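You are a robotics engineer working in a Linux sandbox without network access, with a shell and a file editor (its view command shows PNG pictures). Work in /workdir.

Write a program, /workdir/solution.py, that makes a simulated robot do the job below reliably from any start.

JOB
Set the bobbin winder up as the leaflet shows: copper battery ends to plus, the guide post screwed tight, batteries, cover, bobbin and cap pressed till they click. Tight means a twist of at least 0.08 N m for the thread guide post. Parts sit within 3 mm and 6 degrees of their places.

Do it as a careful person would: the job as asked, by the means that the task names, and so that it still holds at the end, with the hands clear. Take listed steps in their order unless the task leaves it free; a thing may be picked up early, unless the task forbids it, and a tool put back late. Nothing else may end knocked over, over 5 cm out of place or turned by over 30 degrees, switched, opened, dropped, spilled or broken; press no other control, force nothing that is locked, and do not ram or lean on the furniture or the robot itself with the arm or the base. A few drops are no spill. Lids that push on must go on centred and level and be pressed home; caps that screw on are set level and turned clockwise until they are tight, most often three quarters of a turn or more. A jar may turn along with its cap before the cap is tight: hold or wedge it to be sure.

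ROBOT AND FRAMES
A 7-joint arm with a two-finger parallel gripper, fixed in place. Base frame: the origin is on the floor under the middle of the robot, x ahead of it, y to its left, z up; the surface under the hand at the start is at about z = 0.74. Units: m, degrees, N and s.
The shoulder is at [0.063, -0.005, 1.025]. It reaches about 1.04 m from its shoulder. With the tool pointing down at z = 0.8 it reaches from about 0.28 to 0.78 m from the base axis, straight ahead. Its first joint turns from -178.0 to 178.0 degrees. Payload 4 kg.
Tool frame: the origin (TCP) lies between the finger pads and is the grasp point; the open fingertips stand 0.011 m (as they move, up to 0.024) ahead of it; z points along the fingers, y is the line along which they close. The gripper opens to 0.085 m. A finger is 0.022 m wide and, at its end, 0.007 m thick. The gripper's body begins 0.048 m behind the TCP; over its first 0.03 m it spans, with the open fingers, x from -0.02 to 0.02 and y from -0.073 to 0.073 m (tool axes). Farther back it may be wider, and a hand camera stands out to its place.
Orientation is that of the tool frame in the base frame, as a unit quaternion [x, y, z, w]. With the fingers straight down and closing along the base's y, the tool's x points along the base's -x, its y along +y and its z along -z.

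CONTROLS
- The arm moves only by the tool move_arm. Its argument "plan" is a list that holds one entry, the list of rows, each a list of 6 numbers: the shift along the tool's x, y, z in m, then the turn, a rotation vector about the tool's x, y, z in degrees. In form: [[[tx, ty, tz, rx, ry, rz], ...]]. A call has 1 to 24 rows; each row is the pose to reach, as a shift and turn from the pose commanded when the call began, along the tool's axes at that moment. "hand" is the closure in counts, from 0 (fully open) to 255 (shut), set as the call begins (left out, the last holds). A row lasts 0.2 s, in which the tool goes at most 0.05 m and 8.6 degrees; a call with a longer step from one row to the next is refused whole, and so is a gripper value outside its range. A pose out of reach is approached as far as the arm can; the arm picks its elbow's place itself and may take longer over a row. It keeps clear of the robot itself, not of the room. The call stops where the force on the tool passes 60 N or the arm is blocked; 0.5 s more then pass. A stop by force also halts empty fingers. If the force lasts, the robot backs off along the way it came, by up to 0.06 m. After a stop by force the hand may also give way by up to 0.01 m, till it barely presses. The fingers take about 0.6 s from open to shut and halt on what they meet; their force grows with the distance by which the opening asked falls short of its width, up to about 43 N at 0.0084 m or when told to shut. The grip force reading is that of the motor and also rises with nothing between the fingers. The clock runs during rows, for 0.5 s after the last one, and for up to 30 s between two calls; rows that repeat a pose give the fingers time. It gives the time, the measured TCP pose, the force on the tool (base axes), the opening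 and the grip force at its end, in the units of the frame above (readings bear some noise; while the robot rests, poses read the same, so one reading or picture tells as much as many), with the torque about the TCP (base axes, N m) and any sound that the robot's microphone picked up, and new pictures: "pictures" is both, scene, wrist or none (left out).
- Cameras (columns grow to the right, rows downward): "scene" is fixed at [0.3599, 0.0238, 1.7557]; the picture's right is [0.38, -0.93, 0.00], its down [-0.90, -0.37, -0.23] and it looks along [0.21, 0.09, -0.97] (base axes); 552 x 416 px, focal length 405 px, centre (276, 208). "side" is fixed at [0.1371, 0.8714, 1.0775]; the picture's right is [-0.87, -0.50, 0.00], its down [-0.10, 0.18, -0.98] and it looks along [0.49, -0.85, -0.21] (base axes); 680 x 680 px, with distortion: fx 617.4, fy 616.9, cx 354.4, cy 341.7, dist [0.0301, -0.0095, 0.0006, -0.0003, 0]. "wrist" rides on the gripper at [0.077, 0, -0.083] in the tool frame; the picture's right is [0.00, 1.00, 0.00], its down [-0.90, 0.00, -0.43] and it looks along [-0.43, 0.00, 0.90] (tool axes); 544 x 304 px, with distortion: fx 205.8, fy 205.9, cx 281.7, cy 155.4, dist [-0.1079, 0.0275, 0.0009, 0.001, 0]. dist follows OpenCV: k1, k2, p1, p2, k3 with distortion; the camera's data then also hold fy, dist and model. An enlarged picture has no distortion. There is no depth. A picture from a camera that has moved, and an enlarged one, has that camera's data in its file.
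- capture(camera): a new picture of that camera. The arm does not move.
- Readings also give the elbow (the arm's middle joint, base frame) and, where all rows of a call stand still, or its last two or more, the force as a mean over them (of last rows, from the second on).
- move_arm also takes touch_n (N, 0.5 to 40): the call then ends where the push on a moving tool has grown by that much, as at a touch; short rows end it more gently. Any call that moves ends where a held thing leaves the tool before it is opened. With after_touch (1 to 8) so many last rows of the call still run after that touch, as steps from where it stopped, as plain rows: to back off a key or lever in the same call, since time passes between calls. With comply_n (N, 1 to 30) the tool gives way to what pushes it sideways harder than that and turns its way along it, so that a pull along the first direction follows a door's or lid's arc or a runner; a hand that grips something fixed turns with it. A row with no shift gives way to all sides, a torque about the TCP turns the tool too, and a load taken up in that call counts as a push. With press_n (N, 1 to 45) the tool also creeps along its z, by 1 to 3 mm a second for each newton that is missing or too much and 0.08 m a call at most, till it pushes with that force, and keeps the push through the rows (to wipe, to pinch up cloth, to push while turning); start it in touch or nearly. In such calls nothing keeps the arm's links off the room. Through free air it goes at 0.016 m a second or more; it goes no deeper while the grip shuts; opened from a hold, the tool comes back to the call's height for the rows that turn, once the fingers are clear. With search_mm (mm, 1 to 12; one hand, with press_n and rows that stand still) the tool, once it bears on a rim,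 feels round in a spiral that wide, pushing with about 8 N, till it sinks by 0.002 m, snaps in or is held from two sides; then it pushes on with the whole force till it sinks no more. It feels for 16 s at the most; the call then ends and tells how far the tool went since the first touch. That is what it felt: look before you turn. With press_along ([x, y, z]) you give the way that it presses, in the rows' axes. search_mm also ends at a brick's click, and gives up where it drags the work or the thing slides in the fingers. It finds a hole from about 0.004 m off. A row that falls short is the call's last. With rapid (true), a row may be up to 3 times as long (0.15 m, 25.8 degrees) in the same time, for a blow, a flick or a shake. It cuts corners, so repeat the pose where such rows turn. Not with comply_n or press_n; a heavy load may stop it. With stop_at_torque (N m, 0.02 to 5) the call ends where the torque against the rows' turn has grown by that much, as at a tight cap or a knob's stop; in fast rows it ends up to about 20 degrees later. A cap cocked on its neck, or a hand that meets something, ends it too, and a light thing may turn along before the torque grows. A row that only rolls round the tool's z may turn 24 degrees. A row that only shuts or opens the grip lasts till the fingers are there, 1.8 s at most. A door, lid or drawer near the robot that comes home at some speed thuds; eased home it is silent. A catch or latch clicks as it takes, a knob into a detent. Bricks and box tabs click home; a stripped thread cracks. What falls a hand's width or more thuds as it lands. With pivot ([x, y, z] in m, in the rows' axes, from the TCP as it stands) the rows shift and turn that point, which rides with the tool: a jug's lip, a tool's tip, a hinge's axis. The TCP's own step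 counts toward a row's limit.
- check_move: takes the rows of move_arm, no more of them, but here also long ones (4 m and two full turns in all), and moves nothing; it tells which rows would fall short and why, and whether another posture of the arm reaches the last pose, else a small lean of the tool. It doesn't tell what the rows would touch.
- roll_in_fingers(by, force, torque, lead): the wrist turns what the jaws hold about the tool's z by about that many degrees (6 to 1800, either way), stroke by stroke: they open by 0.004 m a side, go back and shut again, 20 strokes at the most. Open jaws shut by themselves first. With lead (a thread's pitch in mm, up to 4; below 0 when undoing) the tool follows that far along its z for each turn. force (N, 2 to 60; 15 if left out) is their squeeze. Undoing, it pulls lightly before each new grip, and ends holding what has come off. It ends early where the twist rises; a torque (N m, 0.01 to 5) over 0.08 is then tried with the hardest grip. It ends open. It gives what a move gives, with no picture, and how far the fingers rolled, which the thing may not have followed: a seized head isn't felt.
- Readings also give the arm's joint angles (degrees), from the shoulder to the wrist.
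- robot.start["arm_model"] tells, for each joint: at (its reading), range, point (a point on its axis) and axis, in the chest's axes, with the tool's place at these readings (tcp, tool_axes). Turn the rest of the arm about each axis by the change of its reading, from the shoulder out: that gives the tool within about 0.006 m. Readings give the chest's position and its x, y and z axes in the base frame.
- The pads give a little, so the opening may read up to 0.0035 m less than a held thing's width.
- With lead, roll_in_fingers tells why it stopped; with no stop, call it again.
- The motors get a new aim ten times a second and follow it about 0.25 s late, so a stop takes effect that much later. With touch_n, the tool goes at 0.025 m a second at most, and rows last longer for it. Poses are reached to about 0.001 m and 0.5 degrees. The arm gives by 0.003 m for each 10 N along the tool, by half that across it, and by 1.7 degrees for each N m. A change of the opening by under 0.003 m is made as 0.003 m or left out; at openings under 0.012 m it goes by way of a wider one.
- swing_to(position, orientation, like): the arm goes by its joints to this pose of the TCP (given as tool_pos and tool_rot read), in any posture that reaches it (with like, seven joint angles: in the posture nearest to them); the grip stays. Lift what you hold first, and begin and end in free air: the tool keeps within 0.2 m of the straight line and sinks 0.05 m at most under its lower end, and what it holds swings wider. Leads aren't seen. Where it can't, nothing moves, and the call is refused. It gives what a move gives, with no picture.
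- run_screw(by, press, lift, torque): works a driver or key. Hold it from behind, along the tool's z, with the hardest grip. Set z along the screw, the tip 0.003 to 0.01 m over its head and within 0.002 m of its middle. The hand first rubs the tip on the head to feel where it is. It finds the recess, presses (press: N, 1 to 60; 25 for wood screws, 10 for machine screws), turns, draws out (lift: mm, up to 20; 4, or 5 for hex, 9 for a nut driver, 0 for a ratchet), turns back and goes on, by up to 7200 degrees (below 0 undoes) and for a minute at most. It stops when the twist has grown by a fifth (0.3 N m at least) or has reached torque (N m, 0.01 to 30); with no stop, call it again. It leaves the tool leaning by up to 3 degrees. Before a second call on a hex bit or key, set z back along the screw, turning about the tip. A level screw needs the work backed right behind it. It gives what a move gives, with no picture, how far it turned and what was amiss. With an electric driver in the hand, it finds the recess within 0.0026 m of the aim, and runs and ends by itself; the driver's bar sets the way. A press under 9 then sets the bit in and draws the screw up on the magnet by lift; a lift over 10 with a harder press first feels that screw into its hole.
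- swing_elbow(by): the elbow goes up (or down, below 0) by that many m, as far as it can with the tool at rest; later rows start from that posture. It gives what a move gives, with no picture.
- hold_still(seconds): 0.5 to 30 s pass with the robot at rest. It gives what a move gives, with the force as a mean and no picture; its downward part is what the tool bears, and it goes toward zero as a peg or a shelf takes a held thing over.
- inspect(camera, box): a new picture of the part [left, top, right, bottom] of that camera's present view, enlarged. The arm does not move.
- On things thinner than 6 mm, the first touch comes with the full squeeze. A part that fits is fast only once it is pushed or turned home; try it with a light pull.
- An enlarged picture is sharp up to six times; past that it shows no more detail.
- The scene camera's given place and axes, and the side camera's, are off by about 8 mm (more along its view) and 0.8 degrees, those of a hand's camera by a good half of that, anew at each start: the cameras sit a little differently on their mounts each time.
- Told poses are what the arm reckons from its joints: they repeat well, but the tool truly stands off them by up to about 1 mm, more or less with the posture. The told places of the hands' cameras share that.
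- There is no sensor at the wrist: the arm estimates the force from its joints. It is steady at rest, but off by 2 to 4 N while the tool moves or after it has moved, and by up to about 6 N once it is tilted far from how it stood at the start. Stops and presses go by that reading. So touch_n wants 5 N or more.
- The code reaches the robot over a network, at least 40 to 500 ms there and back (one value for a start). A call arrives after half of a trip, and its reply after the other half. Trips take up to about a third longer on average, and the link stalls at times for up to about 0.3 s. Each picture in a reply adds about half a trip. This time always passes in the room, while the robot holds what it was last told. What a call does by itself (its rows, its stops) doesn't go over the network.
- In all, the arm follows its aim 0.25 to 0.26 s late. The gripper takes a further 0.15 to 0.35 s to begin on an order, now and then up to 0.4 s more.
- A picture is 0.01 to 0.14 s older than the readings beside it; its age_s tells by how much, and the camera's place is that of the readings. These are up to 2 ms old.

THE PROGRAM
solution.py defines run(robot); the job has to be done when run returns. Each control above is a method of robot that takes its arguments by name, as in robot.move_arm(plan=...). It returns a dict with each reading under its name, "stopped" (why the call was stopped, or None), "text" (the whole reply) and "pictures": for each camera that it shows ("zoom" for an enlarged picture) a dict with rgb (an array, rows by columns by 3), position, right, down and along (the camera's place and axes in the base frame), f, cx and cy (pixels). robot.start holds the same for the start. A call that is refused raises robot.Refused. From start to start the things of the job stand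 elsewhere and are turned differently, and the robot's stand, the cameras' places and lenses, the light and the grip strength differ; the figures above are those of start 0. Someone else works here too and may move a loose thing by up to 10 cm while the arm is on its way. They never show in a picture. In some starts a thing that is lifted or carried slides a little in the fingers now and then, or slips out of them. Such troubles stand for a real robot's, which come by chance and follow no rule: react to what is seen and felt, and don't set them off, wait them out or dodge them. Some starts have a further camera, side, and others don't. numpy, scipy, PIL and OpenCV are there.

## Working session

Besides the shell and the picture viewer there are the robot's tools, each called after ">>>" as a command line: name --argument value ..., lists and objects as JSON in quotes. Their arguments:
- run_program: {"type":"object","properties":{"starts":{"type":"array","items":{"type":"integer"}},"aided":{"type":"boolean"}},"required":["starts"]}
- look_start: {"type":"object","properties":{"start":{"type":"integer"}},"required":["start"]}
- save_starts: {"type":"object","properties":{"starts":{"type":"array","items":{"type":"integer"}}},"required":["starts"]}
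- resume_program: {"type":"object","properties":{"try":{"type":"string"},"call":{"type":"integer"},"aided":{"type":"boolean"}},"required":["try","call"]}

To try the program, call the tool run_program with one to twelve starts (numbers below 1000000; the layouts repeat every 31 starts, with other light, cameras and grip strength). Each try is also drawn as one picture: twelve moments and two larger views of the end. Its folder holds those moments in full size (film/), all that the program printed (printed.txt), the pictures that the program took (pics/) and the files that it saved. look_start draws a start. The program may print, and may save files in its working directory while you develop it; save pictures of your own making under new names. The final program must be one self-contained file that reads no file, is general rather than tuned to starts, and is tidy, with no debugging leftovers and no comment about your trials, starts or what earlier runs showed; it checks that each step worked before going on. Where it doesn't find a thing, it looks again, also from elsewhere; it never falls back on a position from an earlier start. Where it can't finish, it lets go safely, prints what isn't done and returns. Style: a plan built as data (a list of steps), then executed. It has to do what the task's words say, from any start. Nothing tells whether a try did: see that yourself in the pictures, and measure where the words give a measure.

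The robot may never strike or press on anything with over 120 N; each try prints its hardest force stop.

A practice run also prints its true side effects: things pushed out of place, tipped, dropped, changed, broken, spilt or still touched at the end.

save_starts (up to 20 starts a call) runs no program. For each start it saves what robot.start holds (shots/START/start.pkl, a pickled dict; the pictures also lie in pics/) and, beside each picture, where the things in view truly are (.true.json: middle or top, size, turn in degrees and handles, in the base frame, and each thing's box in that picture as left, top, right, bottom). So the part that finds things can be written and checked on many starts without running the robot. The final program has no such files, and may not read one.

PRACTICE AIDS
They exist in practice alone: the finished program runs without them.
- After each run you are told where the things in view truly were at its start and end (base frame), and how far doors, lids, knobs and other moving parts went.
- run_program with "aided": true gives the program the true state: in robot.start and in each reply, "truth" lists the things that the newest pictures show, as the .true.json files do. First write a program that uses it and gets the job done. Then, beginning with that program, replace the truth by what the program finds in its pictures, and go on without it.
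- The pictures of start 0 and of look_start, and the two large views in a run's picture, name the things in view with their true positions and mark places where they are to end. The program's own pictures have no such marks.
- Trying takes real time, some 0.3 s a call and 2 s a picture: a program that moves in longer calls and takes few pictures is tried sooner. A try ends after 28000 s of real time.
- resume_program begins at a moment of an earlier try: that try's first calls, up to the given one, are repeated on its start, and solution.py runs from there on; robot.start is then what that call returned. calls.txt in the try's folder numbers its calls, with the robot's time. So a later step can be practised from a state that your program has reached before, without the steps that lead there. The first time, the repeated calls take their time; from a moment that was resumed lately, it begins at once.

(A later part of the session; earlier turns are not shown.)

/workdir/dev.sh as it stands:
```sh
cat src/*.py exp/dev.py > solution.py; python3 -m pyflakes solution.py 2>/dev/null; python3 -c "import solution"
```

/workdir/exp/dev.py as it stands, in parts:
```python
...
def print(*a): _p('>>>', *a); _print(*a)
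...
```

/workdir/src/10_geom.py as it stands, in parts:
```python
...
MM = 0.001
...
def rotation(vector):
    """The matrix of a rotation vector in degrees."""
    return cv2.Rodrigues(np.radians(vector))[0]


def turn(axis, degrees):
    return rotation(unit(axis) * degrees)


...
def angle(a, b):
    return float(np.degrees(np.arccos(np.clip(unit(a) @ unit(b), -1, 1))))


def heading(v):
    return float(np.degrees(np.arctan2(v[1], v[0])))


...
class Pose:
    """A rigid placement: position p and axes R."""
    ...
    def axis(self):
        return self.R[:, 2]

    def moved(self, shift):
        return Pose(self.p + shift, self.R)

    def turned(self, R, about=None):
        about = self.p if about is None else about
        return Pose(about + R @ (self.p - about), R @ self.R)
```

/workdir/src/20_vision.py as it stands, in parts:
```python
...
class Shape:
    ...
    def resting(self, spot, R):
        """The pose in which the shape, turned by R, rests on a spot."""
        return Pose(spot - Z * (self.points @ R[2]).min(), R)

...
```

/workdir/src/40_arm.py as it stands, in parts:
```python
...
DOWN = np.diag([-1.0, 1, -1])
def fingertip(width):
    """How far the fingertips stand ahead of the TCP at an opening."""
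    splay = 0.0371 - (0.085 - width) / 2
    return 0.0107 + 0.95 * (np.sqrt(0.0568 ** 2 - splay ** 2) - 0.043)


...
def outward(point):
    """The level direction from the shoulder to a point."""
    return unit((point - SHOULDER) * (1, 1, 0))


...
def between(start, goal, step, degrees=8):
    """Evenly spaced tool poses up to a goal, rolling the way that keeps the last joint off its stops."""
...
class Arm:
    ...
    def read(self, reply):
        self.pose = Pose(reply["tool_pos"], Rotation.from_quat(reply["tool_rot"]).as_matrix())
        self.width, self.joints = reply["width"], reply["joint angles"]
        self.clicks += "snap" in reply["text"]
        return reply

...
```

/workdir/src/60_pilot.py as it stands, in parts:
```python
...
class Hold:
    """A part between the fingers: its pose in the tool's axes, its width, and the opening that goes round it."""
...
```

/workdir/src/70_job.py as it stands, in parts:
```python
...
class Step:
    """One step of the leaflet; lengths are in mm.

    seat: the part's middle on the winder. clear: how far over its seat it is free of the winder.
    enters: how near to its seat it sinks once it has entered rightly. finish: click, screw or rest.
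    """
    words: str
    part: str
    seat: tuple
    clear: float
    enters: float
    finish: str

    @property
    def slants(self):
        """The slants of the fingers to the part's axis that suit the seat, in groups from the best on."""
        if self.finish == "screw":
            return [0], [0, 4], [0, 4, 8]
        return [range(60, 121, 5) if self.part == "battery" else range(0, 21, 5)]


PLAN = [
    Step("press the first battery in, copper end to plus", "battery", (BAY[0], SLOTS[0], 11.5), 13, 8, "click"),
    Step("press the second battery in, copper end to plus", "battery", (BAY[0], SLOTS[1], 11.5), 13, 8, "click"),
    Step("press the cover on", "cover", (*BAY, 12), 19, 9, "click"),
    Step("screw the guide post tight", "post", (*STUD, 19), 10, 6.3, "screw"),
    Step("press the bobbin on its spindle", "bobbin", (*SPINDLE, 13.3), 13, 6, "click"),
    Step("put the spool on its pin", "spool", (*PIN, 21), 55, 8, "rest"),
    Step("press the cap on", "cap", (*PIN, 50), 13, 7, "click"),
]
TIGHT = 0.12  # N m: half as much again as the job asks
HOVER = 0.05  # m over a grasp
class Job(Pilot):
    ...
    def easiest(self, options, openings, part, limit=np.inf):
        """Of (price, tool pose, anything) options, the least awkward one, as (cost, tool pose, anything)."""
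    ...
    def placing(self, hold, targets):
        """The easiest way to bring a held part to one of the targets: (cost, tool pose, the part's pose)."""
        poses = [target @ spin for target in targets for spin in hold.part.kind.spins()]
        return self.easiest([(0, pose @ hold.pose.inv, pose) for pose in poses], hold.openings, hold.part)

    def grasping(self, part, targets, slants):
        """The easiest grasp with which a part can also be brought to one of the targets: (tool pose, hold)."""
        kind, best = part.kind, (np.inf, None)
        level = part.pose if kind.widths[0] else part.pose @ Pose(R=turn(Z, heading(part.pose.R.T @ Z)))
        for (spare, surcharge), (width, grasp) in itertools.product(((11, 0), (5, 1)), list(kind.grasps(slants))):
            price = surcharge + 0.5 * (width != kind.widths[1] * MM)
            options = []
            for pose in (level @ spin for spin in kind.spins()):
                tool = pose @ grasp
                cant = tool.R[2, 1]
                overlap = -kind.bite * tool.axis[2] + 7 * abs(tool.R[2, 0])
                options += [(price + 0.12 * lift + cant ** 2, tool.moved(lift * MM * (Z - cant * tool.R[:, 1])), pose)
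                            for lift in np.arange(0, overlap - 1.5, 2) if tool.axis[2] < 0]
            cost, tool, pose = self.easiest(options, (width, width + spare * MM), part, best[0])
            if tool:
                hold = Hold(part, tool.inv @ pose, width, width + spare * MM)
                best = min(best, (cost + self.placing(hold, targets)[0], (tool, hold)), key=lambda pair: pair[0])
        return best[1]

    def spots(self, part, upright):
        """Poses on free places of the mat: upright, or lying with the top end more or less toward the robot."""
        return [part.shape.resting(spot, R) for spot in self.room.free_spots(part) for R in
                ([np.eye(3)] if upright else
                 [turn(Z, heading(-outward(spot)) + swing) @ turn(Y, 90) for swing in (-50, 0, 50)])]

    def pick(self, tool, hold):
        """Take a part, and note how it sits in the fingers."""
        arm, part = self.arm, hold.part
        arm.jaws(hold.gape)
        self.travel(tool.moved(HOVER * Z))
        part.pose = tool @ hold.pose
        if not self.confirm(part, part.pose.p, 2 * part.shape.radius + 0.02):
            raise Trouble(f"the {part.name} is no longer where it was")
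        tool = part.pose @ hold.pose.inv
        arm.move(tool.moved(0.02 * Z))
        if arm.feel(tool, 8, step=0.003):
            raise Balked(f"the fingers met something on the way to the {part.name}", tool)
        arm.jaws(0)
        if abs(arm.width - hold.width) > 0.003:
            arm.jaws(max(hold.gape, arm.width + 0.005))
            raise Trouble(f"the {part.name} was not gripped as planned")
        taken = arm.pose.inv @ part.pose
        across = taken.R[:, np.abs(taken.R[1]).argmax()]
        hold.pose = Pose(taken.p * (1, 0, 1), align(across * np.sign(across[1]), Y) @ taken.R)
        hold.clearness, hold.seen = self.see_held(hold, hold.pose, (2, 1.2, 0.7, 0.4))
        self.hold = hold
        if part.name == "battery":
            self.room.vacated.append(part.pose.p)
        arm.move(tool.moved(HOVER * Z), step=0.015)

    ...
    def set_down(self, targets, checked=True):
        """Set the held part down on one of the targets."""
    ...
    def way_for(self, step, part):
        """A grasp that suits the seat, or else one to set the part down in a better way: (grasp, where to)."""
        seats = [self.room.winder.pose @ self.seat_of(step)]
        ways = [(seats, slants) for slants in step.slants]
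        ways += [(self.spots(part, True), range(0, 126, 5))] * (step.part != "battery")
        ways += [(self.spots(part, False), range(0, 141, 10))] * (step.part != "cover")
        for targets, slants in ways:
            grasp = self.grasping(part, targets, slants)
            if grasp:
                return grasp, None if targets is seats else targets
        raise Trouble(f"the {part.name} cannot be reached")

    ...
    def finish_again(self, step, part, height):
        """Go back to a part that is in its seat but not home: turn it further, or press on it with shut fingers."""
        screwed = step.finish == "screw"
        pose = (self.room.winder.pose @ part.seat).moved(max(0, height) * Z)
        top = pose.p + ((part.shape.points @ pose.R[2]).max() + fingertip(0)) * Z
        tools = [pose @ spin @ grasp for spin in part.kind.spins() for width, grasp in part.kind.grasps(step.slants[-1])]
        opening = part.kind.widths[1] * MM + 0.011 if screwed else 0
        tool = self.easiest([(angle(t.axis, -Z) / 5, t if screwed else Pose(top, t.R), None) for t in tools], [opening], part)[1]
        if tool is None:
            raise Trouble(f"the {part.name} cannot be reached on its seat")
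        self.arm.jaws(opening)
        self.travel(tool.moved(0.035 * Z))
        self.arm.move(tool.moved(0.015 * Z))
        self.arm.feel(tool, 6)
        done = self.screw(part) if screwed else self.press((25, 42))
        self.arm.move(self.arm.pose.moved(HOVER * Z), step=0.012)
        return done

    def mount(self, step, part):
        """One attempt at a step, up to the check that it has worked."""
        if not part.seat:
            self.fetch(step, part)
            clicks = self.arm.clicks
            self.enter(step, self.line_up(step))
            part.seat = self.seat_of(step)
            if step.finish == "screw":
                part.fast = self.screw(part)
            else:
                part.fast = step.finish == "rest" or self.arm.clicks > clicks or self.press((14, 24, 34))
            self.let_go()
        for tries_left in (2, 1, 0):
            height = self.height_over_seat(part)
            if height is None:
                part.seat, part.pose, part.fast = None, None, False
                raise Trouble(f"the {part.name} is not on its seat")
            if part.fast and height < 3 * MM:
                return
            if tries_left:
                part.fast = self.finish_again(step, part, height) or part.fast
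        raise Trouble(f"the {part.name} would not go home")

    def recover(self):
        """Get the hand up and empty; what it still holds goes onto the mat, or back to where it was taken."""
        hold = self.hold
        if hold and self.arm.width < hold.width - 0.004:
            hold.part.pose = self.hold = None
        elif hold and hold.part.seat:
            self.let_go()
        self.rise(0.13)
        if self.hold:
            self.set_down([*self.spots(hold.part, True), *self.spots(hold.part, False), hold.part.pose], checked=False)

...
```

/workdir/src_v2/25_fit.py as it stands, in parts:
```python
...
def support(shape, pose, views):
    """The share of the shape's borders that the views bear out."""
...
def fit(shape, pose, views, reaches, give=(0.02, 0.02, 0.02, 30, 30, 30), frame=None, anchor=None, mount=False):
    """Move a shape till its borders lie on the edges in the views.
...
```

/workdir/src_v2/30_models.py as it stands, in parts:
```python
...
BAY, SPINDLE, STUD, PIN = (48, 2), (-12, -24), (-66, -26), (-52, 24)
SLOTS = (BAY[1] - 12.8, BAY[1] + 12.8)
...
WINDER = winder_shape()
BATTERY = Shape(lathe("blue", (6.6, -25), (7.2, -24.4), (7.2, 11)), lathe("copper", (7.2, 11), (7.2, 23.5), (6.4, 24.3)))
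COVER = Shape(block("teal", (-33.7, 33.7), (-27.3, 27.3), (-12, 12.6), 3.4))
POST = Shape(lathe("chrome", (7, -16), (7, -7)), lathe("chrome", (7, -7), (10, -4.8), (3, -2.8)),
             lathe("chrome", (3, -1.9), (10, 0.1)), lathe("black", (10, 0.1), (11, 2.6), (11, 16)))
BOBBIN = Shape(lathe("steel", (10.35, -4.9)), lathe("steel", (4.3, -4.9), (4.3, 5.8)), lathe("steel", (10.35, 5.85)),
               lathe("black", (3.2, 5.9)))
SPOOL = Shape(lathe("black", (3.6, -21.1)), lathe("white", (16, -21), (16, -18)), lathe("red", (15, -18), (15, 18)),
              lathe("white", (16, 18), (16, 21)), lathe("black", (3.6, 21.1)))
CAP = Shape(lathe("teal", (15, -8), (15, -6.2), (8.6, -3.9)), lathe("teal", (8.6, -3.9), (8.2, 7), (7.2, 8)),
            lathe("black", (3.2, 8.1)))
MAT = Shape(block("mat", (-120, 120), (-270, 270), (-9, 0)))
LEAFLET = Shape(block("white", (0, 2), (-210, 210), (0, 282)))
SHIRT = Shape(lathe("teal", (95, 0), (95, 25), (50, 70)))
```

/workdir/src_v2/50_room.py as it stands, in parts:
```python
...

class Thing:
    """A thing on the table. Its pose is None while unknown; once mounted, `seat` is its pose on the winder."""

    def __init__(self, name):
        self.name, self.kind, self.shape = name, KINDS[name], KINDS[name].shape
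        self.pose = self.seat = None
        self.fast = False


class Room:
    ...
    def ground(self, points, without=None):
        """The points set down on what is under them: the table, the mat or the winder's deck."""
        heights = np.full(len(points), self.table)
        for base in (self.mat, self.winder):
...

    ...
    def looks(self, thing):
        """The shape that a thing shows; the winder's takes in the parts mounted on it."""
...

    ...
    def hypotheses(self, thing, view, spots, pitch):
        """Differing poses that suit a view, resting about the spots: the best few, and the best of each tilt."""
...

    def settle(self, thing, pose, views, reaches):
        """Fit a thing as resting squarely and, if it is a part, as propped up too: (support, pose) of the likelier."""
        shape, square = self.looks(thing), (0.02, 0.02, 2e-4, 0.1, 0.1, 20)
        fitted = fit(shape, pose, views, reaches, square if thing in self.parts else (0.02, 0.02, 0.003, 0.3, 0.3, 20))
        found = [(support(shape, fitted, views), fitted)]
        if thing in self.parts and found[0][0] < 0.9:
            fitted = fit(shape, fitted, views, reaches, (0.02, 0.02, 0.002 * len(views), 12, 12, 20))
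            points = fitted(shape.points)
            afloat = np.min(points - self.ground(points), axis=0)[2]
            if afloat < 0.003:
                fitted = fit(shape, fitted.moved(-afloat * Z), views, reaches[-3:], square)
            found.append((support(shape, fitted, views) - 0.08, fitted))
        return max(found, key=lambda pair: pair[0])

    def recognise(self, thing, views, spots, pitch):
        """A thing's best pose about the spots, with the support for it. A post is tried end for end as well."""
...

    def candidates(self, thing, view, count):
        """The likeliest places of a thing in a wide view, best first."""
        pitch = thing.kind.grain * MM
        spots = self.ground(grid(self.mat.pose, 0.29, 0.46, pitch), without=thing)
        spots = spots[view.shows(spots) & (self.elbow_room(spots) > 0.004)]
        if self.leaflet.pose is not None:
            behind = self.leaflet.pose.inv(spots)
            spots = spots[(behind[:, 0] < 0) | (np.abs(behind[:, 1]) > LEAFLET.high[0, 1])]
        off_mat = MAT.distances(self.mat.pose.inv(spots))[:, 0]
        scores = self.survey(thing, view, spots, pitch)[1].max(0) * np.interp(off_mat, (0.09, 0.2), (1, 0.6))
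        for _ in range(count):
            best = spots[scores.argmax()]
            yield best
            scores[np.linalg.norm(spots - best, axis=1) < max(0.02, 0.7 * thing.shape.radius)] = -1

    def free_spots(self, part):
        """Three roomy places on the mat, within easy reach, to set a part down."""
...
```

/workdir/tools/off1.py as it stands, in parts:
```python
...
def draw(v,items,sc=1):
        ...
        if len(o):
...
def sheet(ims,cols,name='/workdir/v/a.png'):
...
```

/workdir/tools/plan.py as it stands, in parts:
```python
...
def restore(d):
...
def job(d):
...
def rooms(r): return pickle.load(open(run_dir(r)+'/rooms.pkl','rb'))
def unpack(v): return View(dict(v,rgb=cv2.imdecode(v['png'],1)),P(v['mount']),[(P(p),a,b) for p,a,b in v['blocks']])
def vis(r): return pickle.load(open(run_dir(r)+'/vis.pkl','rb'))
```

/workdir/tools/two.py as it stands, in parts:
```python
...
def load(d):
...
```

```bash
cd /workdir; nproc; cat > tools/bench.py <<'E'
# offline benchmark of two-view recognition on all saved cases, with the views in both orders
exec(open('/workdir/tools/plan.py').read())
import multiprocessing as mp, os
cv2.setNumThreads(1)
def cases():
    out=[]
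    for f in sorted(glob.glob('/workdir/runs/*/vis.pkl')):
        seen=set()
        for d in pickle.load(open(f,'rb')):
            if not d['truth'] or d['name']=='winder' or 'mount' not in d['views'][0]: continue
            t=min(d['truth'],key=lambda t:np.linalg.norm(t['centre']-d['spots'].mean(0)))
            key=(d['name'],tuple(np.round(t['centre'],2)))
            if key in seen or np.linalg.norm((t['centre']-d['spots'].mean(0))[:2])>0.02: continue
            seen.add(key); out+=[(f.split('/')[-2],d,t,o) for o in (1,-1)]
    return out
def one(c):
    run,d,t,o=c
    r=restore(d['room']); views=[unpack(v) for v in d['views']][::o]
    th=next((p for p in r.parts if p.name==d['name'] and not p.seat),None)
    t0=time.process_time(); sc,p=r.recognise(th,views,d['spots']+(0 if o>0 else np.array([.0007,-.0006,0])),d['pitch'])
    e=(p.p-t['centre'])*1000; tilt=angle(p.axis,Z)
    te=0 if d['name']=='battery' else min(abs(tilt-t['tilt']),abs(180-tilt-t['tilt']) if d['name'] in('spool','bobbin') else 999)
    return run,d['call'],d['name'],o,sc,e,te,time.process_time()-t0
if __name__=='__main__':
    C=[c for c in cases() if len(sys.argv)<2 or c[1]['name'] in sys.argv[1:]]
    with mp.Pool(os.cpu_count()) as p: R=p.map(one,C,chunksize=2)
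    for r in R:
        if r[4]<0.55 or np.abs(r[5]).max()>3 or r[6]>5: print(r[0],r[1],r[2],r[3],f"{r[4]:.2f}",r[5].round(1),round(r[6]))
    for n in sorted({r[2] for r in R}):
        s=np.array([r[4] for r in R if r[2]==n]); print(n,len(s),np.percentile(s,[0,5,25,50]).round(2),'cpu',np.mean([r[7] for r in R if r[2]==n]).round(1))
E
time OMP_NUM_THREADS=1 OPENBLAS_NUM_THREADS=1 python3 tools/bench.py
```

```text
2
018_start69 58 battery 1 0.73 [ 5.4 -0.5  0.8] 0
018_start69 58 battery -1 0.73 [ 5.4 -0.5  0.8] 0
018_start69 77 battery 1 0.69 [5.7 0.5 0.8] 0
018_start69 77 battery -1 0.69 [5.7 0.5 0.8] 0
018_start69 96 battery 1 0.68 [6.  0.4 0.9] 0
018_start69 96 battery -1 0.68 [6.  0.4 0.9] 0
018_start69 115 battery 1 0.78 [5.5 2.8 0.7] 0
018_start69 115 battery -1 0.78 [5.5 2.8 0.7] 0
018_start69 135 battery 1 0.78 [5.1 3.1 0.7] 0
018_start69 135 battery -1 0.78 [5.1 3.1 0.7] 0
018_start69 154 battery 1 0.72 [5.4 2.  1. ] 0
018_start69 154 battery -1 0.72 [5.5 2.  1. ] 0
018_start69 173 battery 1 0.77 [4.9 1.9 0.9] 0
018_start69 173 battery -1 0.77 [4.9 1.9 0.9] 0
018_start69 192 battery 1 0.69 [ 5.5 -0.4  1. ] 0
018_start69 192 battery -1 0.69 [ 5.5 -0.4  1. ] 0
018_start69 212 battery 1 0.71 [5.7 0.1 0.7] 0
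018_start69 212 battery -1 0.71 [5.7 0.1 0.7] 0
018_start69 231 battery 1 0.78 [4.6 3.3 0.8] 0
018_start69 231 battery -1 0.78 [4.6 3.3 0.8] 0
018_start69 269 battery 1 0.74 [6.1 1.5 1.1] 0
018_start69 269 battery -1 0.74 [6.1 1.5 1.1] 0
018_start69 308 battery 1 0.67 [6.2 0.6 0.6] 0
018_start69 308 battery -1 0.67 [6.2 0.6 0.6] 0
018_start69 346 battery 1 0.66 [6.1 0.2 0.7] 0
018_start69 346 battery -1 0.66 [6.1 0.2 0.7] 0
018_start69 385 battery 1 0.72 [ 5.1 -1.3  0.8] 0
018_start69 385 battery -1 0.72 [ 5.1 -1.3  0.8] 0
018_start69 423 battery 1 0.77 [ 5.6 -1.6  0.8] 0
018_start69 423 battery -1 0.77 [ 5.6 -1.6  0.8] 0
018_start69 462 battery 1 0.77 [ 5.1 -1.1  0.7] 0
018_start69 462 battery -1 0.77 [ 5.1 -1.1  0.7] 0
018_start69 500 battery 1 0.78 [6.2 1.8 0.8] 0
018_start69 500 battery -1 0.78 [6.2 1.8 0.8] 0
019_start63 140 cover 1 0.43 [-3.2  0.3 -4.5] 8
019_start63 140 cover -1 0.43 [-3.2  0.3 -4.5] 8
019_start73 142 cover 1 0.43 [-1.6 -3.9 -4.7] 8
019_start73 142 cover -1 0.54 [ 0.3 -1.1  0.6] 0
020_start76 172 post -1 0.46 [16.7  0.3  0.7] 0
020_start78 119 cover 1 0.54 [ 0.5 -1.   0.2] 9
020_start78 119 cover -1 0.53 [ 0.5 -1.1 -0. ] 9
020_start79 129 cover 1 0.45 [ 0.5 -2.3 -5.3] 8
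020_start79 129 cover -1 0.44 [-1.4  1.  -5.1] 8
022_start79 103 cover 1 0.39 [ 0.4 -4.  -5.3] 8
022_start79 103 cover -1 0.50 [0.5 0.3 1. ] 4
022_start85 165 post 1 0.49 [-13.   -6.2   1.5] 0
battery 124 [0.66 0.69 0.74 0.79] cpu 0.2
bobbin 40 [0.6  0.64 0.84 0.89] cpu 0.5
cap 40 [0.87 0.87 0.91 0.95] cpu 0.7
cover 42 [0.39 0.43 0.56 0.64] cpu 0.1
post 94 [0.46 0.61 0.71 0.75] cpu 1.0
spool 56 [0.78 0.78 0.83 0.86] cpu 0.2
real	1m35.291s
user	2m53.127s
sys	0m13.946s
```

```bash
cd /workdir; sed -i "s/        seen=set()\r//; s/for f in sorted(glob.glob('\/workdir\/runs\/\*\/vis.pkl')):/for f in [f for f in sorted(glob.glob('\/workdir\/runs\/*\/vis.pkl')) if '018_start69' not in f]:/" tools/bench.py; cat > /tmp/t.py <<'E'
exec(open('/workdir/tools/ev.py').read())
ims=[]
for run,call in (('019_start63',140),('019_start73',142),('020_start78',119),('022_start79',103)):
    d=[d for d in vis(run) if d['call']==call][0]
    r=restore(d['room']); views=[unpack(v) for v in d['views']]; th=r.parts[2]; pitch=d['pitch']
    sc,p=r.recognise(th,views,d['spots'],pitch); print(d['truth'],sc,p.p)
    ims+=[draw(v,[(th.shape,p)])[:,100:444] for v in views]
sheet(ims,4)
E
python3 /tmp/t.py
```

```text
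[{'name': 'battery cover', 'centre': [0.538, -0.009, 0.757], 'size': [0.068, 0.055, 0.024], 'yaw': 110.0, 'tilt': 8, 'foot_top_z': [0.74, 0.774]}] 0.4319175257682608 [ 0.535 -0.009  0.752]
[{'name': 'battery cover', 'centre': [0.489, 0.007, 0.757], 'size': [0.068, 0.055, 0.024], 'yaw': 177.0, 'tilt': 8, 'foot_top_z': [0.74, 0.774]}] 0.42997373630717983 [0.487 0.003 0.752]
[{'name': 'battery cover', 'centre': [0.595, -0.1, 0.759], 'size': [0.068, 0.055, 0.024], 'yaw': -179.0, 'tilt': 15, 'foot_top_z': [0.74, 0.778]}] 0.5405231871381347 [ 0.595 -0.101  0.759]
[{'name': 'battery cover', 'centre': [0.607, 0.302, 0.757], 'size': [0.068, 0.055, 0.024], 'yaw': 30.0, 'tilt': 8, 'foot_top_z': [0.74, 0.775]}] 0.3861978569889959 [0.607 0.298 0.752]
```

View /workdir/v/a.png

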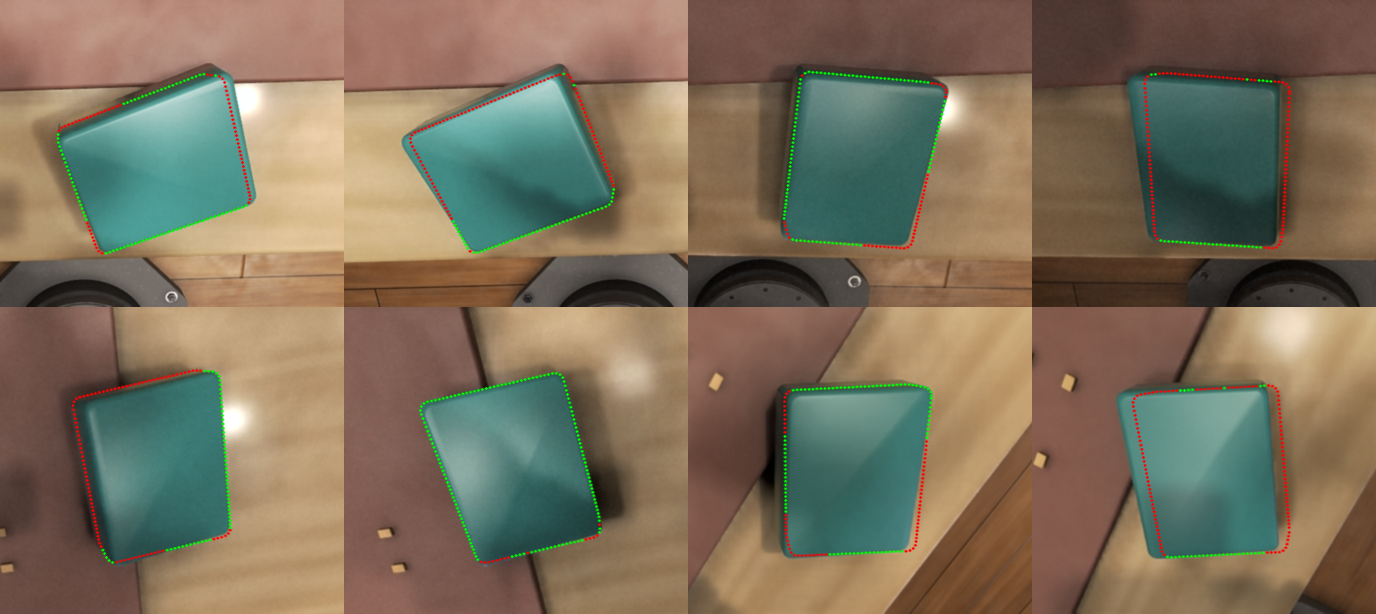

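```bash
cd /workdir; cat > /tmp/e.py <<'E'
import sys; sys.path.insert(0,'/workdir/tools'); from ed import *
between('src/50_room.py','    def settle(self','    def candidates(self','''    def settled(self, thing, pose, views, reaches):
        """The support and the pose of a thing that is fitted as resting squarely."""
        shape = self.looks(thing)
        pose = fit(shape, pose, views, reaches, SQUARE if thing in self.parts else (0.02, 0.02, 0.003, 0.3, 0.3, 20))
        return support(shape, pose, views), pose

    def propped(self, part, pose, views, reaches, lean):
        """The same for a part that may lean on something, which counts as a little less likely."""
        pose = pose.turned(rotation(lean)).moved(0.7 * part.shape.radius * np.radians(np.linalg.norm(lean)) * Z)
        pose = fit(part.shape, pose, views, reaches, (0.02, 0.02, 0.002 * len(views), 12, 12, 20))
        points = pose(part.shape.points)
        sunk = self.table - points[:, 2].min()
        if sunk > 0:
            pose = fit(part.shape, pose.moved(sunk * Z), views, reaches[-3:], SQUARE)
        return support(part.shape, pose, views) - 0.08, pose

    def recognise(self, thing, views, spots, pitch):
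        """The support and the best pose of a thing about the spots. A part's best fits are begun anew from near by."""
        def best(pairs, count):
            return sorted(pairs, key=lambda pair: -pair[0])[:count]

        reaches, thorough = pitch / MM * np.array([2, 1.3, 0.7, 0.4, 0.25]), len(views) > 1
        found = [self.settled(thing, pose, views, reaches)
                 for view in views for pose in self.hypotheses(thing, view, spots, pitch)]
        if thing.name == "post":
            found += [self.settled(thing, pose.turned(turn(Z, 180), pose(0.008 * Z)), views, reaches)
                      for _, pose in best(found, 3)]
        if thing in self.parts:
            level = [X, Y, -X, -Y] * thorough
            found += [self.settled(thing, pose.moved(0.002 * way).turned(turn(Z, swing)), views, reaches)
                      for _, pose in best(found, 2) for way in level for swing in (-7, 7)]
            found += [self.propped(thing, pose, views, reaches, 9 * way)
                      for _, pose in best(found, 1 + thorough) for way in (0 * Z, *level)]
        return best(found, 1)[0] if found else (0.0, None)

''')
sub('src/50_room.py','''class Thing:''','''SQUARE = (0.02, 0.02, 2e-4, 0.1, 0.1, 20)  # how far a fit may move a part that rests squarely


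class Thing:''')
E
python3 /tmp/e.py; export OMP_NUM_THREADS=1 OPENBLAS_NUM_THREADS=1; time python3 tools/bench.py
```

```text
019_start63 140 cover 1 0.54 [-0.8 -0.   1.8] 0
019_start63 140 cover -1 0.54 [-0.8 -0.   1.8] 0
battery 90 [0.7  0.73 0.78 0.81] cpu 0.9
bobbin 40 [0.6  0.69 0.89 0.93] cpu 1.4
cap 40 [0.87 0.88 0.92 0.96] cpu 1.7
cover 42 [0.54 0.55 0.63 0.69] cpu 0.7
post 94 [0.61 0.67 0.73 0.76] cpu 2.3
spool 56 [0.78 0.79 0.84 0.87] cpu 1.0
real	4m14.700s
user	7m57.034s
sys	0m26.182s
```

```bash
cd /workdir; cat > src/35_kinds.py <<'E'


@dataclass(frozen=True)
class Grip:
    """A way to take a thing; lengths are in mm.

    across: the thing's axis along which the fingers close. at: where on its z they do.
    bite: how far the fingertips go past that point. depth: how far down its z from there the pads may reach.
    steepest: the greatest slant of the fingers to its z.
    """
    across: str
    width: float
    bite: float
    at: float = 0
    depth: float = 99
    steepest: float = 180

    def tools(self, slants):
        """The tool's poses in the thing's axes."""
        facing = Pose(R={"x": turn(Z, 90), "y": np.eye(3), "z": turn(X, 90)}[self.across])
        for slant, flip in itertools.product((0,) if self.across == "z" else slants, (0, 180)):
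            R = DOWN @ turn(Y, slant) @ turn(Z, flip)
            corner = self.bite * np.cos(np.radians(slant)) + 11 * np.sin(np.radians(slant))
            point = (self.at + max(0, corner - self.depth) * (slant < 70)) * MM * Z
            if slant <= self.steepest:
                yield facing @ Pose(point + R[:, 2] * (self.bite * MM - fingertip(self.width * MM)), R)


@dataclass(frozen=True, eq=False)
class Kind:
    """What is known beforehand of a kind of thing; lengths are in mm.

    grain: the pitch at which it is searched for.
    rests: the ways it may lie, as (tilt, first heading, last heading) from the mat's heading.
    grips: the best first. berth: extra room that the hand gives it. slack: how far the fingers open to let it go.
    """
    shape: Shape
    grain: float
    rests: tuple
    grips: tuple = ()
    is_round: bool = True
    berth: float = 0
    slack: float = 8

    def turns(self, pitch, ahead):
        """The orientations to try in a search."""
        step = np.clip(np.degrees(1.5 * pitch / self.shape.radius), 2, 30)
        return np.array([turn(Z, ahead + swing) @ turn(Y, tilt) for tilt, first, last in self.rests
                         for swing in np.arange(first, last + 1e-6, step)])

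    def spins(self):
        """The turns about its own z that leave it as it was."""
        return [Pose(R=turn(Z, a)) for a in range(0, 360, 15 if self.is_round else 180)]


UPRIGHT, UPENDED = (0, 0, 0), (180, 0, 0)
KINDS = {
    "mat": Kind(MAT, 12, ((0, -90, 90),)),
    "leaflet": Kind(LEAFLET, 8, ((20, -24, 24),), berth=6),
    "shirt": Kind(SHIRT, 20, (UPRIGHT,)),
    "winder": Kind(WINDER, 7, ((0, 0, 359),)),
    "battery": Kind(BATTERY, 5, ((90, 0, 359),), (Grip("y", 14.4, 4), Grip("z", 50, 4)), berth=-2.5, slack=4),
    "cover": Kind(COVER, 6, ((0, 0, 179),), (Grip("y", 55.2, 4), Grip("x", 68, 4)), is_round=False),
    "post": Kind(POST, 4, (UPRIGHT, (90, 0, 359), (115, 0, 359), UPENDED),
                 (Grip("y", 21.6, 6.5, at=9), Grip("z", 32, 6.5))),
    "bobbin": Kind(BOBBIN, 4, (UPRIGHT, (35, 0, 359), (90, 0, 179)),
                   (Grip("y", 20.2, 3.3, depth=3.8), Grip("z", 11, 3.3))),
    "spool": Kind(SPOOL, 5, (UPRIGHT, (90, 0, 179)), (Grip("y", 31.4, 8, at=10), Grip("z", 42, 8))),
    "cap": Kind(CAP, 4, (UPRIGHT, (35, 0, 359), (117, 0, 359), UPENDED),
                (Grip("y", 16.4, 5, at=3, depth=6, steepest=65), Grip("y", 30, 4, at=-7))),
}
E
cat > /tmp/e.py <<'E'
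import sys; sys.path.insert(0,'/workdir/tools'); from ed import *
between('src/70_job.py','    def grasping(self','    def pick(self','''    def grasping(self, part, targets, slants):
        """The easiest grasp with which a part can also be brought to one of the targets: (tool pose, hold)."""
        kind, best = part.kind, (np.inf, None)
        level = part.pose @ Pose(R=turn(Z, heading(part.pose.R.T @ Z) * kind.is_round))
        grasps = [(grip, grasp) for grip in kind.grips for grasp in grip.tools(slants)]
        for (spare, surcharge), (grip, grasp) in itertools.product(((11, 0), (5, 1)), grasps):
            price, width, options = surcharge + 0.5 * kind.grips.index(grip), grip.width * MM, []
            for pose in (level @ spin for spin in kind.spins()):
                tool = pose @ grasp
                cant = tool.R[2, 1]
                up, overlap = Z - cant * tool.R[:, 1], -grip.bite * tool.axis[2] + 7 * abs(tool.R[2, 0])
                options += [(price + 0.12 * lift + cant ** 2, tool.moved(lift * MM * up), pose)
                            for lift in np.arange(0, overlap - 1.5, 2) if tool.axis[2] < 0]
            cost, tool, pose = self.easiest(options, (width, width + spare * MM), part, best[0])
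            if tool:
                hold = Hold(part, tool.inv @ pose, width, width + spare * MM)
                best = min(best, (cost + self.placing(hold, targets)[0], (tool, hold)), key=lambda pair: pair[0])
        return best[1]

    def spots(self, part, tilt=0, swings=(0,), height=0):
        """Poses on free places of the mat, or just over them. With no swing, the top end tilts toward the robot."""
        return [part.shape.resting(spot + height * Z, turn(Z, heading(-outward(spot)) + swing) @ turn(Y, tilt))
                for spot in self.room.free_spots(part) for swing in swings]

''')
between('src/70_job.py','        ways = [(seats, slants)','        for targets, slants in ways','''        ways = [(seats, slants) for slants in step.slants]
        for height, swings in ((0, (-50, 0, 50)), (0.005, (-130, -90, 0, 90, 130))):
            ways += [(self.spots(part, height=height), range(0, 126, 5))] * (step.part != "battery")
            ways += [(self.spots(part, 90, swings, height), range(0, 141, 10))] * (step.part != "cover")
''')
sub('src/70_job.py','''        tools = [pose @ spin @ grasp for spin in part.kind.spins() for width, grasp in part.kind.grasps(step.slants[-1])]
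        opening = part.kind.widths[1] * MM + 0.011 if screwed else 0
''','''        grip = part.kind.grips[0]
        tools = [pose @ spin @ grasp for spin in part.kind.spins() for grasp in grip.tools(step.slants[-1])]
        opening = (grip.width + 11) * MM if screwed else 0
''')
sub('src/70_job.py','''            self.set_down([*self.spots(hold.part, True), *self.spots(hold.part, False), hold.part.pose], checked=False)''',
'''            targets = self.spots(hold.part) + self.spots(hold.part, 90, (-50, 0, 50)) + [hold.part.pose]
            self.set_down(targets, checked=False)''')
sub('src/70_job.py','if part.fast and height < 3 * MM:','if part.fast and height < step.home * MM:')
sub('src/70_job.py','''    enters: how near to its seat it sinks once it has entered rightly. finish: click, screw or rest.
''','''    enters: how near to its seat it sinks once it has entered rightly. home: how near it has to be seen in the end.
    finish: click, screw or rest.
''')
sub('src/70_job.py','''    enters: float
''','''    enters: float
    home: float
''')
between('src/70_job.py','PLAN = [','TIGHT =','''PLAN = [
    Step("press the first battery in, copper end to plus", "battery", (BAY[0], SLOTS[0], 11.5), 13, 8, 2.5, "click"),
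    Step("press the second battery in, copper end to plus", "battery", (BAY[0], SLOTS[1], 11.5), 13, 8, 2.5, "click"),
    Step("press the cover on", "cover", (*BAY, 12), 19, 9, 3.5, "click"),
    Step("screw the guide post tight", "post", (*STUD, 19), 10, 6.3, 2, "screw"),
    Step("press the bobbin on its spindle", "bobbin", (*SPINDLE, 13.3), 13, 6, 3.5, "click"),
    Step("put the spool on its pin", "spool", (*PIN, 21), 55, 8, 4.5, "rest"),
    Step("press the cap on", "cap", (*PIN, 50), 13, 7, 3.5, "click"),
]
''')
E
python3 /tmp/e.py; sh dev.sh; grep -n "widths\|\.bite\|grasps(" src/*.py exp/dev.py | grep -v 35_kinds; cat > /tmp/t.py <<'E'
exec(open('/workdir/tools/plan.py').read())
d=rooms(85)[-1]; j=job(d)
def chain(i,pose):
    part=j.room.parts[i]; old=part.pose; part.pose=pose; t0=time.time(); out=[]
    for _ in range(4):
        try: (tool,hold),stop=j.way_for(PLAN[i],part)
        except Trouble as e: out.append('FAIL'); break
        out.append(f"[w{hold.width*1000:.0f} tilt{angle(tool.axis,-Z):.0f} slant{angle(hold.pose.axis,-Z):.0f}]")
        if not stop: break
        _,t2,target=j.placing(hold,stop); tl=angle(target.axis,Z); out.append(f"->t{tl:.0f}/{angle(t2.axis,-Z):.0f}")
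        R=target.R if not(part.name=='cap' and tl>60) else turn(Z,heading(target.axis))@turn(Y,117)
        part.pose=part.shape.resting(j.room.ground(target.p[None])[0],R)
    part.pose=old; print(part.name,pose.p,round(angle(pose.axis,Z)),round(heading(pose.axis)),' '.join(out),f"{time.time()-t0:.0f}s")
for spot in ((0.747,-0.061),(0.6,0.25)):
    g=j.room.ground(np.array([[*spot,0]]))[0]
    for i,tilt,azs in ((3,180,(0,)),(6,180,(0,)),(6,117,(0,90,180)),(4,90,(0,90))):
        for az in azs: chain(i,j.room.parts[i].shape.resting(g,turn(Z,az)@turn(Y,tilt)))
E
python3 /tmp/t.py
```

```text
src/25_fit.py:46:    `reaches` are the search widths of the rounds in mm. `give` is how far the pose may leave `anchor`
src/70_job.py:71:                up, overlap = Z - cant * tool.R[:, 1], -grip.bite * tool.axis[2] + 7 * abs(tool.R[2, 0])
post [ 0.747 -0.061  0.766] 180 0 [w22 tilt40 slant140] ->t90/50 [w22 tilt35 slant55] ->t0/55 [w22 tilt4 slant4] 10s
cap [ 0.747 -0.061  0.758] 180 0 [w30 tilt60 slant120] ->t90/30 [w30 tilt7 slant110] ->t90/20 [w30 tilt7 slant110] ->t90/20 [w30 tilt7 slant110] ->t90/20 8s
cap [ 0.747 -0.061  0.761] 117 0 [w30 tilt3 slant120] ->t90/30 [w30 tilt7 slant110] ->t90/20 [w30 tilt7 slant110] ->t90/20 [w30 tilt7 slant110] ->t90/20 7s
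cap [ 0.747 -0.061  0.761] 117 90 [w30 tilt17 slant100] ->t90/10 [w30 tilt7 slant110] ->t90/20 [w30 tilt7 slant110] ->t90/20 [w30 tilt7 slant110] ->t90/20 7s
cap [ 0.747 -0.061  0.761] 117 180 [w30 tilt17 slant100] ->t90/10 [w30 tilt7 slant110] ->t90/20 [w30 tilt7 slant110] ->t90/20 [w30 tilt7 slant110] ->t90/20 7s
bobbin [ 0.747 -0.061  0.761] 90 0 FAIL 4s
bobbin [ 0.747 -0.061  0.761] 90 90 FAIL 7s
post [0.6   0.25  0.766] 180 0 [w22 tilt50 slant130] ->t90/40 [w32 tilt0 slant90] ->t90/0 [w22 tilt35 slant55] ->t0/55 [w22 tilt4 slant4] 12s
cap [0.6   0.25  0.758] 180 0 [w30 tilt60 slant120] ->t90/30 [w30 tilt7 slant110] ->t90/20 [w30 tilt7 slant110] ->t90/20 [w30 tilt7 slant110] ->t90/20 8s
cap [0.6   0.25  0.761] 117 0 [w30 tilt17 slant100] ->t90/10 [w30 tilt7 slant110] ->t90/20 [w30 tilt7 slant110] ->t90/20 [w30 tilt7 slant110] ->t90/20 7s
cap [0.6   0.25  0.761] 117 90 [w30 tilt7 slant110] ->t90/20 [w30 tilt7 slant110] ->t90/20 [w30 tilt7 slant110] ->t90/20 [w30 tilt7 slant110] ->t90/20 7s
cap [0.6   0.25  0.761] 117 180 [w30 tilt7 slant110] ->t90/20 [w30 tilt7 slant110] ->t90/20 [w30 tilt7 slant110] ->t90/20 [w30 tilt7 slant110] ->t90/20 7s
bobbin [0.6   0.25  0.761] 90 0 [w20 tilt29 slant65] ->t0/65 [w20 tilt0 slant0] 2s
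bobbin [0.6   0.25  0.761] 90 90 [w20 tilt30 slant60] ->t0/60 [w20 tilt0 slant0] 3s
```

```bash
cd /workdir; cat > /tmp/e.py <<'E'
import sys; sys.path.insert(0,'/workdir/tools'); from ed import *
sub('src/35_kinds.py','''    grips: the best first. berth: extra room that the hand gives it. slack: how far the fingers open to let it go.
''','''    grips: the best first. stopovers: the ways to set it down for a new grasp, as (tilt, headings, height).
    berth: extra room that the hand gives it. slack: by how much the fingers open to let it go.
''')
sub('src/35_kinds.py','''    grips: tuple = ()
''','''    grips: tuple = ()
    stopovers: tuple = ()
''')
s=open('src/35_kinds.py').read(); s=s[:s.index('UPRIGHT, UPENDED')]+'''UPRIGHT, UPENDED = (0, 0, 0), (180, 0, 0)
STAND, LAY = (0, (0,), 0), (90, (-50, 0, 50), 0)
LEAN = (42, (-120, -60, 0, 60, 120, 180), 0)  # a flat part tips back onto its base from this
LAY_ANYHOW = (90, (-130, -90, 0, 90, 130), 5)
KINDS = {
    "mat": Kind(MAT, 12, ((0, -90, 90),)),
    "leaflet": Kind(LEAFLET, 8, ((20, -24, 24),), berth=6),
    "shirt": Kind(SHIRT, 20, (UPRIGHT,)),
    "winder": Kind(WINDER, 7, ((0, 0, 359),)),
    "battery": Kind(BATTERY, 5, ((90, 0, 359),),
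                    (Grip("y", 14.4, 4), Grip("z", 50, 4)), (LAY, LAY_ANYHOW), berth=-2.5, slack=4),
    "cover": Kind(COVER, 6, ((0, 0, 179),),
                  (Grip("y", 55.2, 4), Grip("x", 68, 4)), ((0, (0, 90), 0),), is_round=False),
    "post": Kind(POST, 4, (UPRIGHT, (90, 0, 359), (115, 0, 359), UPENDED),
                 (Grip("y", 21.6, 6.5, at=9), Grip("z", 32, 6.5)), (STAND, LAY, LAY_ANYHOW)),
    "bobbin": Kind(BOBBIN, 4, (UPRIGHT, (35, 0, 359), (90, 0, 179)),
                   (Grip("y", 20.2, 3.3, depth=3.8), Grip("z", 11, 3.3)), (STAND, LEAN, LAY)),
    "spool": Kind(SPOOL, 5, (UPRIGHT, (90, 0, 179)),
                  (Grip("y", 31.4, 8, at=10), Grip("z", 42, 8)), (STAND, LAY, LAY_ANYHOW)),
    "cap": Kind(CAP, 4, (UPRIGHT, (35, 0, 359), (117, 0, 359), UPENDED),
                (Grip("y", 16.4, 5, at=3, depth=6, steepest=65), Grip("y", 30, 4, at=-7)), (STAND, LEAN, LAY_ANYHOW)),
}
'''
open('src/35_kinds.py','w').write(s)
between('src/70_job.py','    def spots(self','    def pick(self','''    def spots(self, part, tilt, headings, height):
        """Poses on free places of the mat. At a heading of nil, the part's top tilts toward the robot."""
        return [part.shape.resting(spot + height * MM * Z, turn(Z, heading(-outward(spot)) + swing) @ turn(Y, tilt))
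                for spot in self.room.free_spots(part) for swing in headings]

''')
between('src/70_job.py','        for height, swings in','        for targets, slants in ways','''        ways += [(self.spots(part, *stopover), range(0, 141, 5)) for stopover in part.kind.stopovers]
''')
sub('src/70_job.py','''            targets = self.spots(hold.part) + self.spots(hold.part, 90, (-50, 0, 50)) + [hold.part.pose]
            self.set_down(targets, checked=False)''','''            targets = [pose for stopover in hold.part.kind.stopovers[:2] for pose in self.spots(hold.part, *stopover)]
            self.set_down(targets + [hold.part.pose], checked=False)''')
sub('/tmp/t.py',"R=target.R if not","R=np.eye(3) if tl<60 else target.R if not")
sub('/tmp/t.py',"(4,90,(0,90))","(4,90,(0,90)),(5,90,(0,90))")
E
python3 /tmp/e.py; sh dev.sh; python3 /tmp/t.py
```

```text
post [ 0.747 -0.061  0.766] 180 0 [w22 tilt40 slant140] ->t90/50 [w22 tilt35 slant55] ->t0/55 [w22 tilt4 slant4] 11s
cap [ 0.747 -0.061  0.758] 180 0 [w30 tilt40 slant140] ->t90/50 [w30 tilt42 slant75] ->t42/33 [w16 tilt22 slant20] 10s
cap [ 0.747 -0.061  0.761] 117 0 [w30 tilt2 slant115] ->t90/25 [w30 tilt7 slant110] ->t90/20 [w30 tilt7 slant110] ->t90/20 [w30 tilt7 slant110] ->t90/20 15s
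cap [ 0.747 -0.061  0.761] 117 90 [w30 tilt44 slant75] ->t42/33 [w16 tilt22 slant20] 8s
cap [ 0.747 -0.061  0.761] 117 180 [w30 tilt42 slant75] ->t42/33 [w16 tilt22 slant20] 5s
bobbin [ 0.747 -0.061  0.761] 90 0 FAIL 4s
bobbin [ 0.747 -0.061  0.761] 90 90 FAIL 8s
post [0.6   0.25  0.766] 180 0 [w22 tilt50 slant130] ->t90/40 [w32 tilt0 slant90] ->t90/0 [w22 tilt35 slant55] ->t0/55 [w22 tilt4 slant4] 16s
cap [0.6   0.25  0.758] 180 0 [w30 tilt40 slant140] ->t90/50 [w30 tilt42 slant75] ->t42/33 [w16 tilt22 slant20] 10s
cap [0.6   0.25  0.761] 117 0 [w30 tilt12 slant105] ->t90/15 [w30 tilt7 slant110] ->t90/20 [w30 tilt7 slant110] ->t90/20 [w30 tilt7 slant110] ->t90/20 16s
cap [0.6   0.25  0.761] 117 90 [w30 tilt42 slant75] ->t42/33 [w16 tilt26 slant20] 5s
cap [0.6   0.25  0.761] 117 180 [w30 tilt42 slant75] ->t42/33 [w16 tilt22 slant20] 5s
bobbin [0.6   0.25  0.761] 90 0 [w20 tilt29 slant65] ->t0/65 [w20 tilt0 slant0] 2s
bobbin [0.6   0.25  0.761] 90 90 [w20 tilt30 slant60] ->t0/60 [w20 tilt0 slant0] 3sTraceback (most recent call last):
  File "/tmp/e.py", line 45, in <module>
    sub('/tmp/t.py',"R=target.R if not","R=np.eye(3) if tl<60 else target.R if not")
    ~~~^^^^^^^^^^^^^^^^^^^^^^^^^^^^^^^^^^^^^^^^^^^^^^^^^^^^^^^^^^^^^^^^^^^^^^^^^^^^^
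  File "/workdir/tools/ed.py", line 2, in sub
    path='/workdir/'+path; s=open(path).read()
                             ~~~~^^^^^^
FileNotFoundError: [Errno 2] No such file or directory: '/workdir//tmp/t.py'
```

```bash
cd /workdir; cat > /tmp/e.py <<'E'
import sys; sys.path.insert(0,'/workdir/tools'); from ed import *
sub('src/35_kinds.py','''Grip("y", 30, 4, at=-7)), (STAND, LEAN, LAY_ANYHOW)),''','''Grip("y", 30, 4, at=-7)),
                (STAND, LEAN, LAY, LAY_ANYHOW)),''')
E
python3 /tmp/e.py; sh dev.sh; sed -i 's/R=target.R if not/R=np.eye(3) if tl<60 else target.R if not/; s/(4,90,(0,90))/(4,90,(0,90)),(5,90,(0,90))/; s/^for spot in.*/j.room.parts[3].pose=None\nfor spot in ((0.747,-0.061),):/' /tmp/t.py; python3 /tmp/t.py
```

```text
post [ 0.747 -0.061  0.766] 180 0 [w22 tilt40 slant140] ->t90/50 [w22 tilt35 slant55] ->t0/55 [w22 tilt4 slant4] 12s
cap [ 0.747 -0.061  0.758] 180 0 [w30 tilt60 slant120] ->t90/30 [w30 tilt42 slant75] ->t42/33 [w16 tilt0 slant0] 10s
cap [ 0.747 -0.061  0.761] 117 0 [w30 tilt2 slant115] ->t90/25 [w30 tilt42 slant75] ->t42/33 [w16 tilt0 slant0] 9s
cap [ 0.747 -0.061  0.761] 117 90 [w30 tilt44 slant75] ->t42/33 [w16 tilt0 slant0] 7s
cap [ 0.747 -0.061  0.761] 117 180 [w30 tilt42 slant75] ->t42/33 [w16 tilt0 slant0] 4s
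bobbin [ 0.747 -0.061  0.761] 90 0 [w11 tilt0 slant90] ->t90/0 [w20 tilt40 slant50] ->t0/50 [w20 tilt0 slant0] 8s
bobbin [ 0.747 -0.061  0.761] 90 90 [w20 tilt30 slant60] ->t0/60 [w20 tilt0 slant0] 3s
spool [ 0.747 -0.061  0.766] 90 0 [w42 tilt0 slant90] ->t90/0 [w31 tilt40 slant50] ->t0/50 [w31 tilt0 slant0] 3s
spool [ 0.747 -0.061  0.766] 90 90 [w31 tilt30 slant60] ->t0/60 [w31 tilt0 slant0] 3s
```

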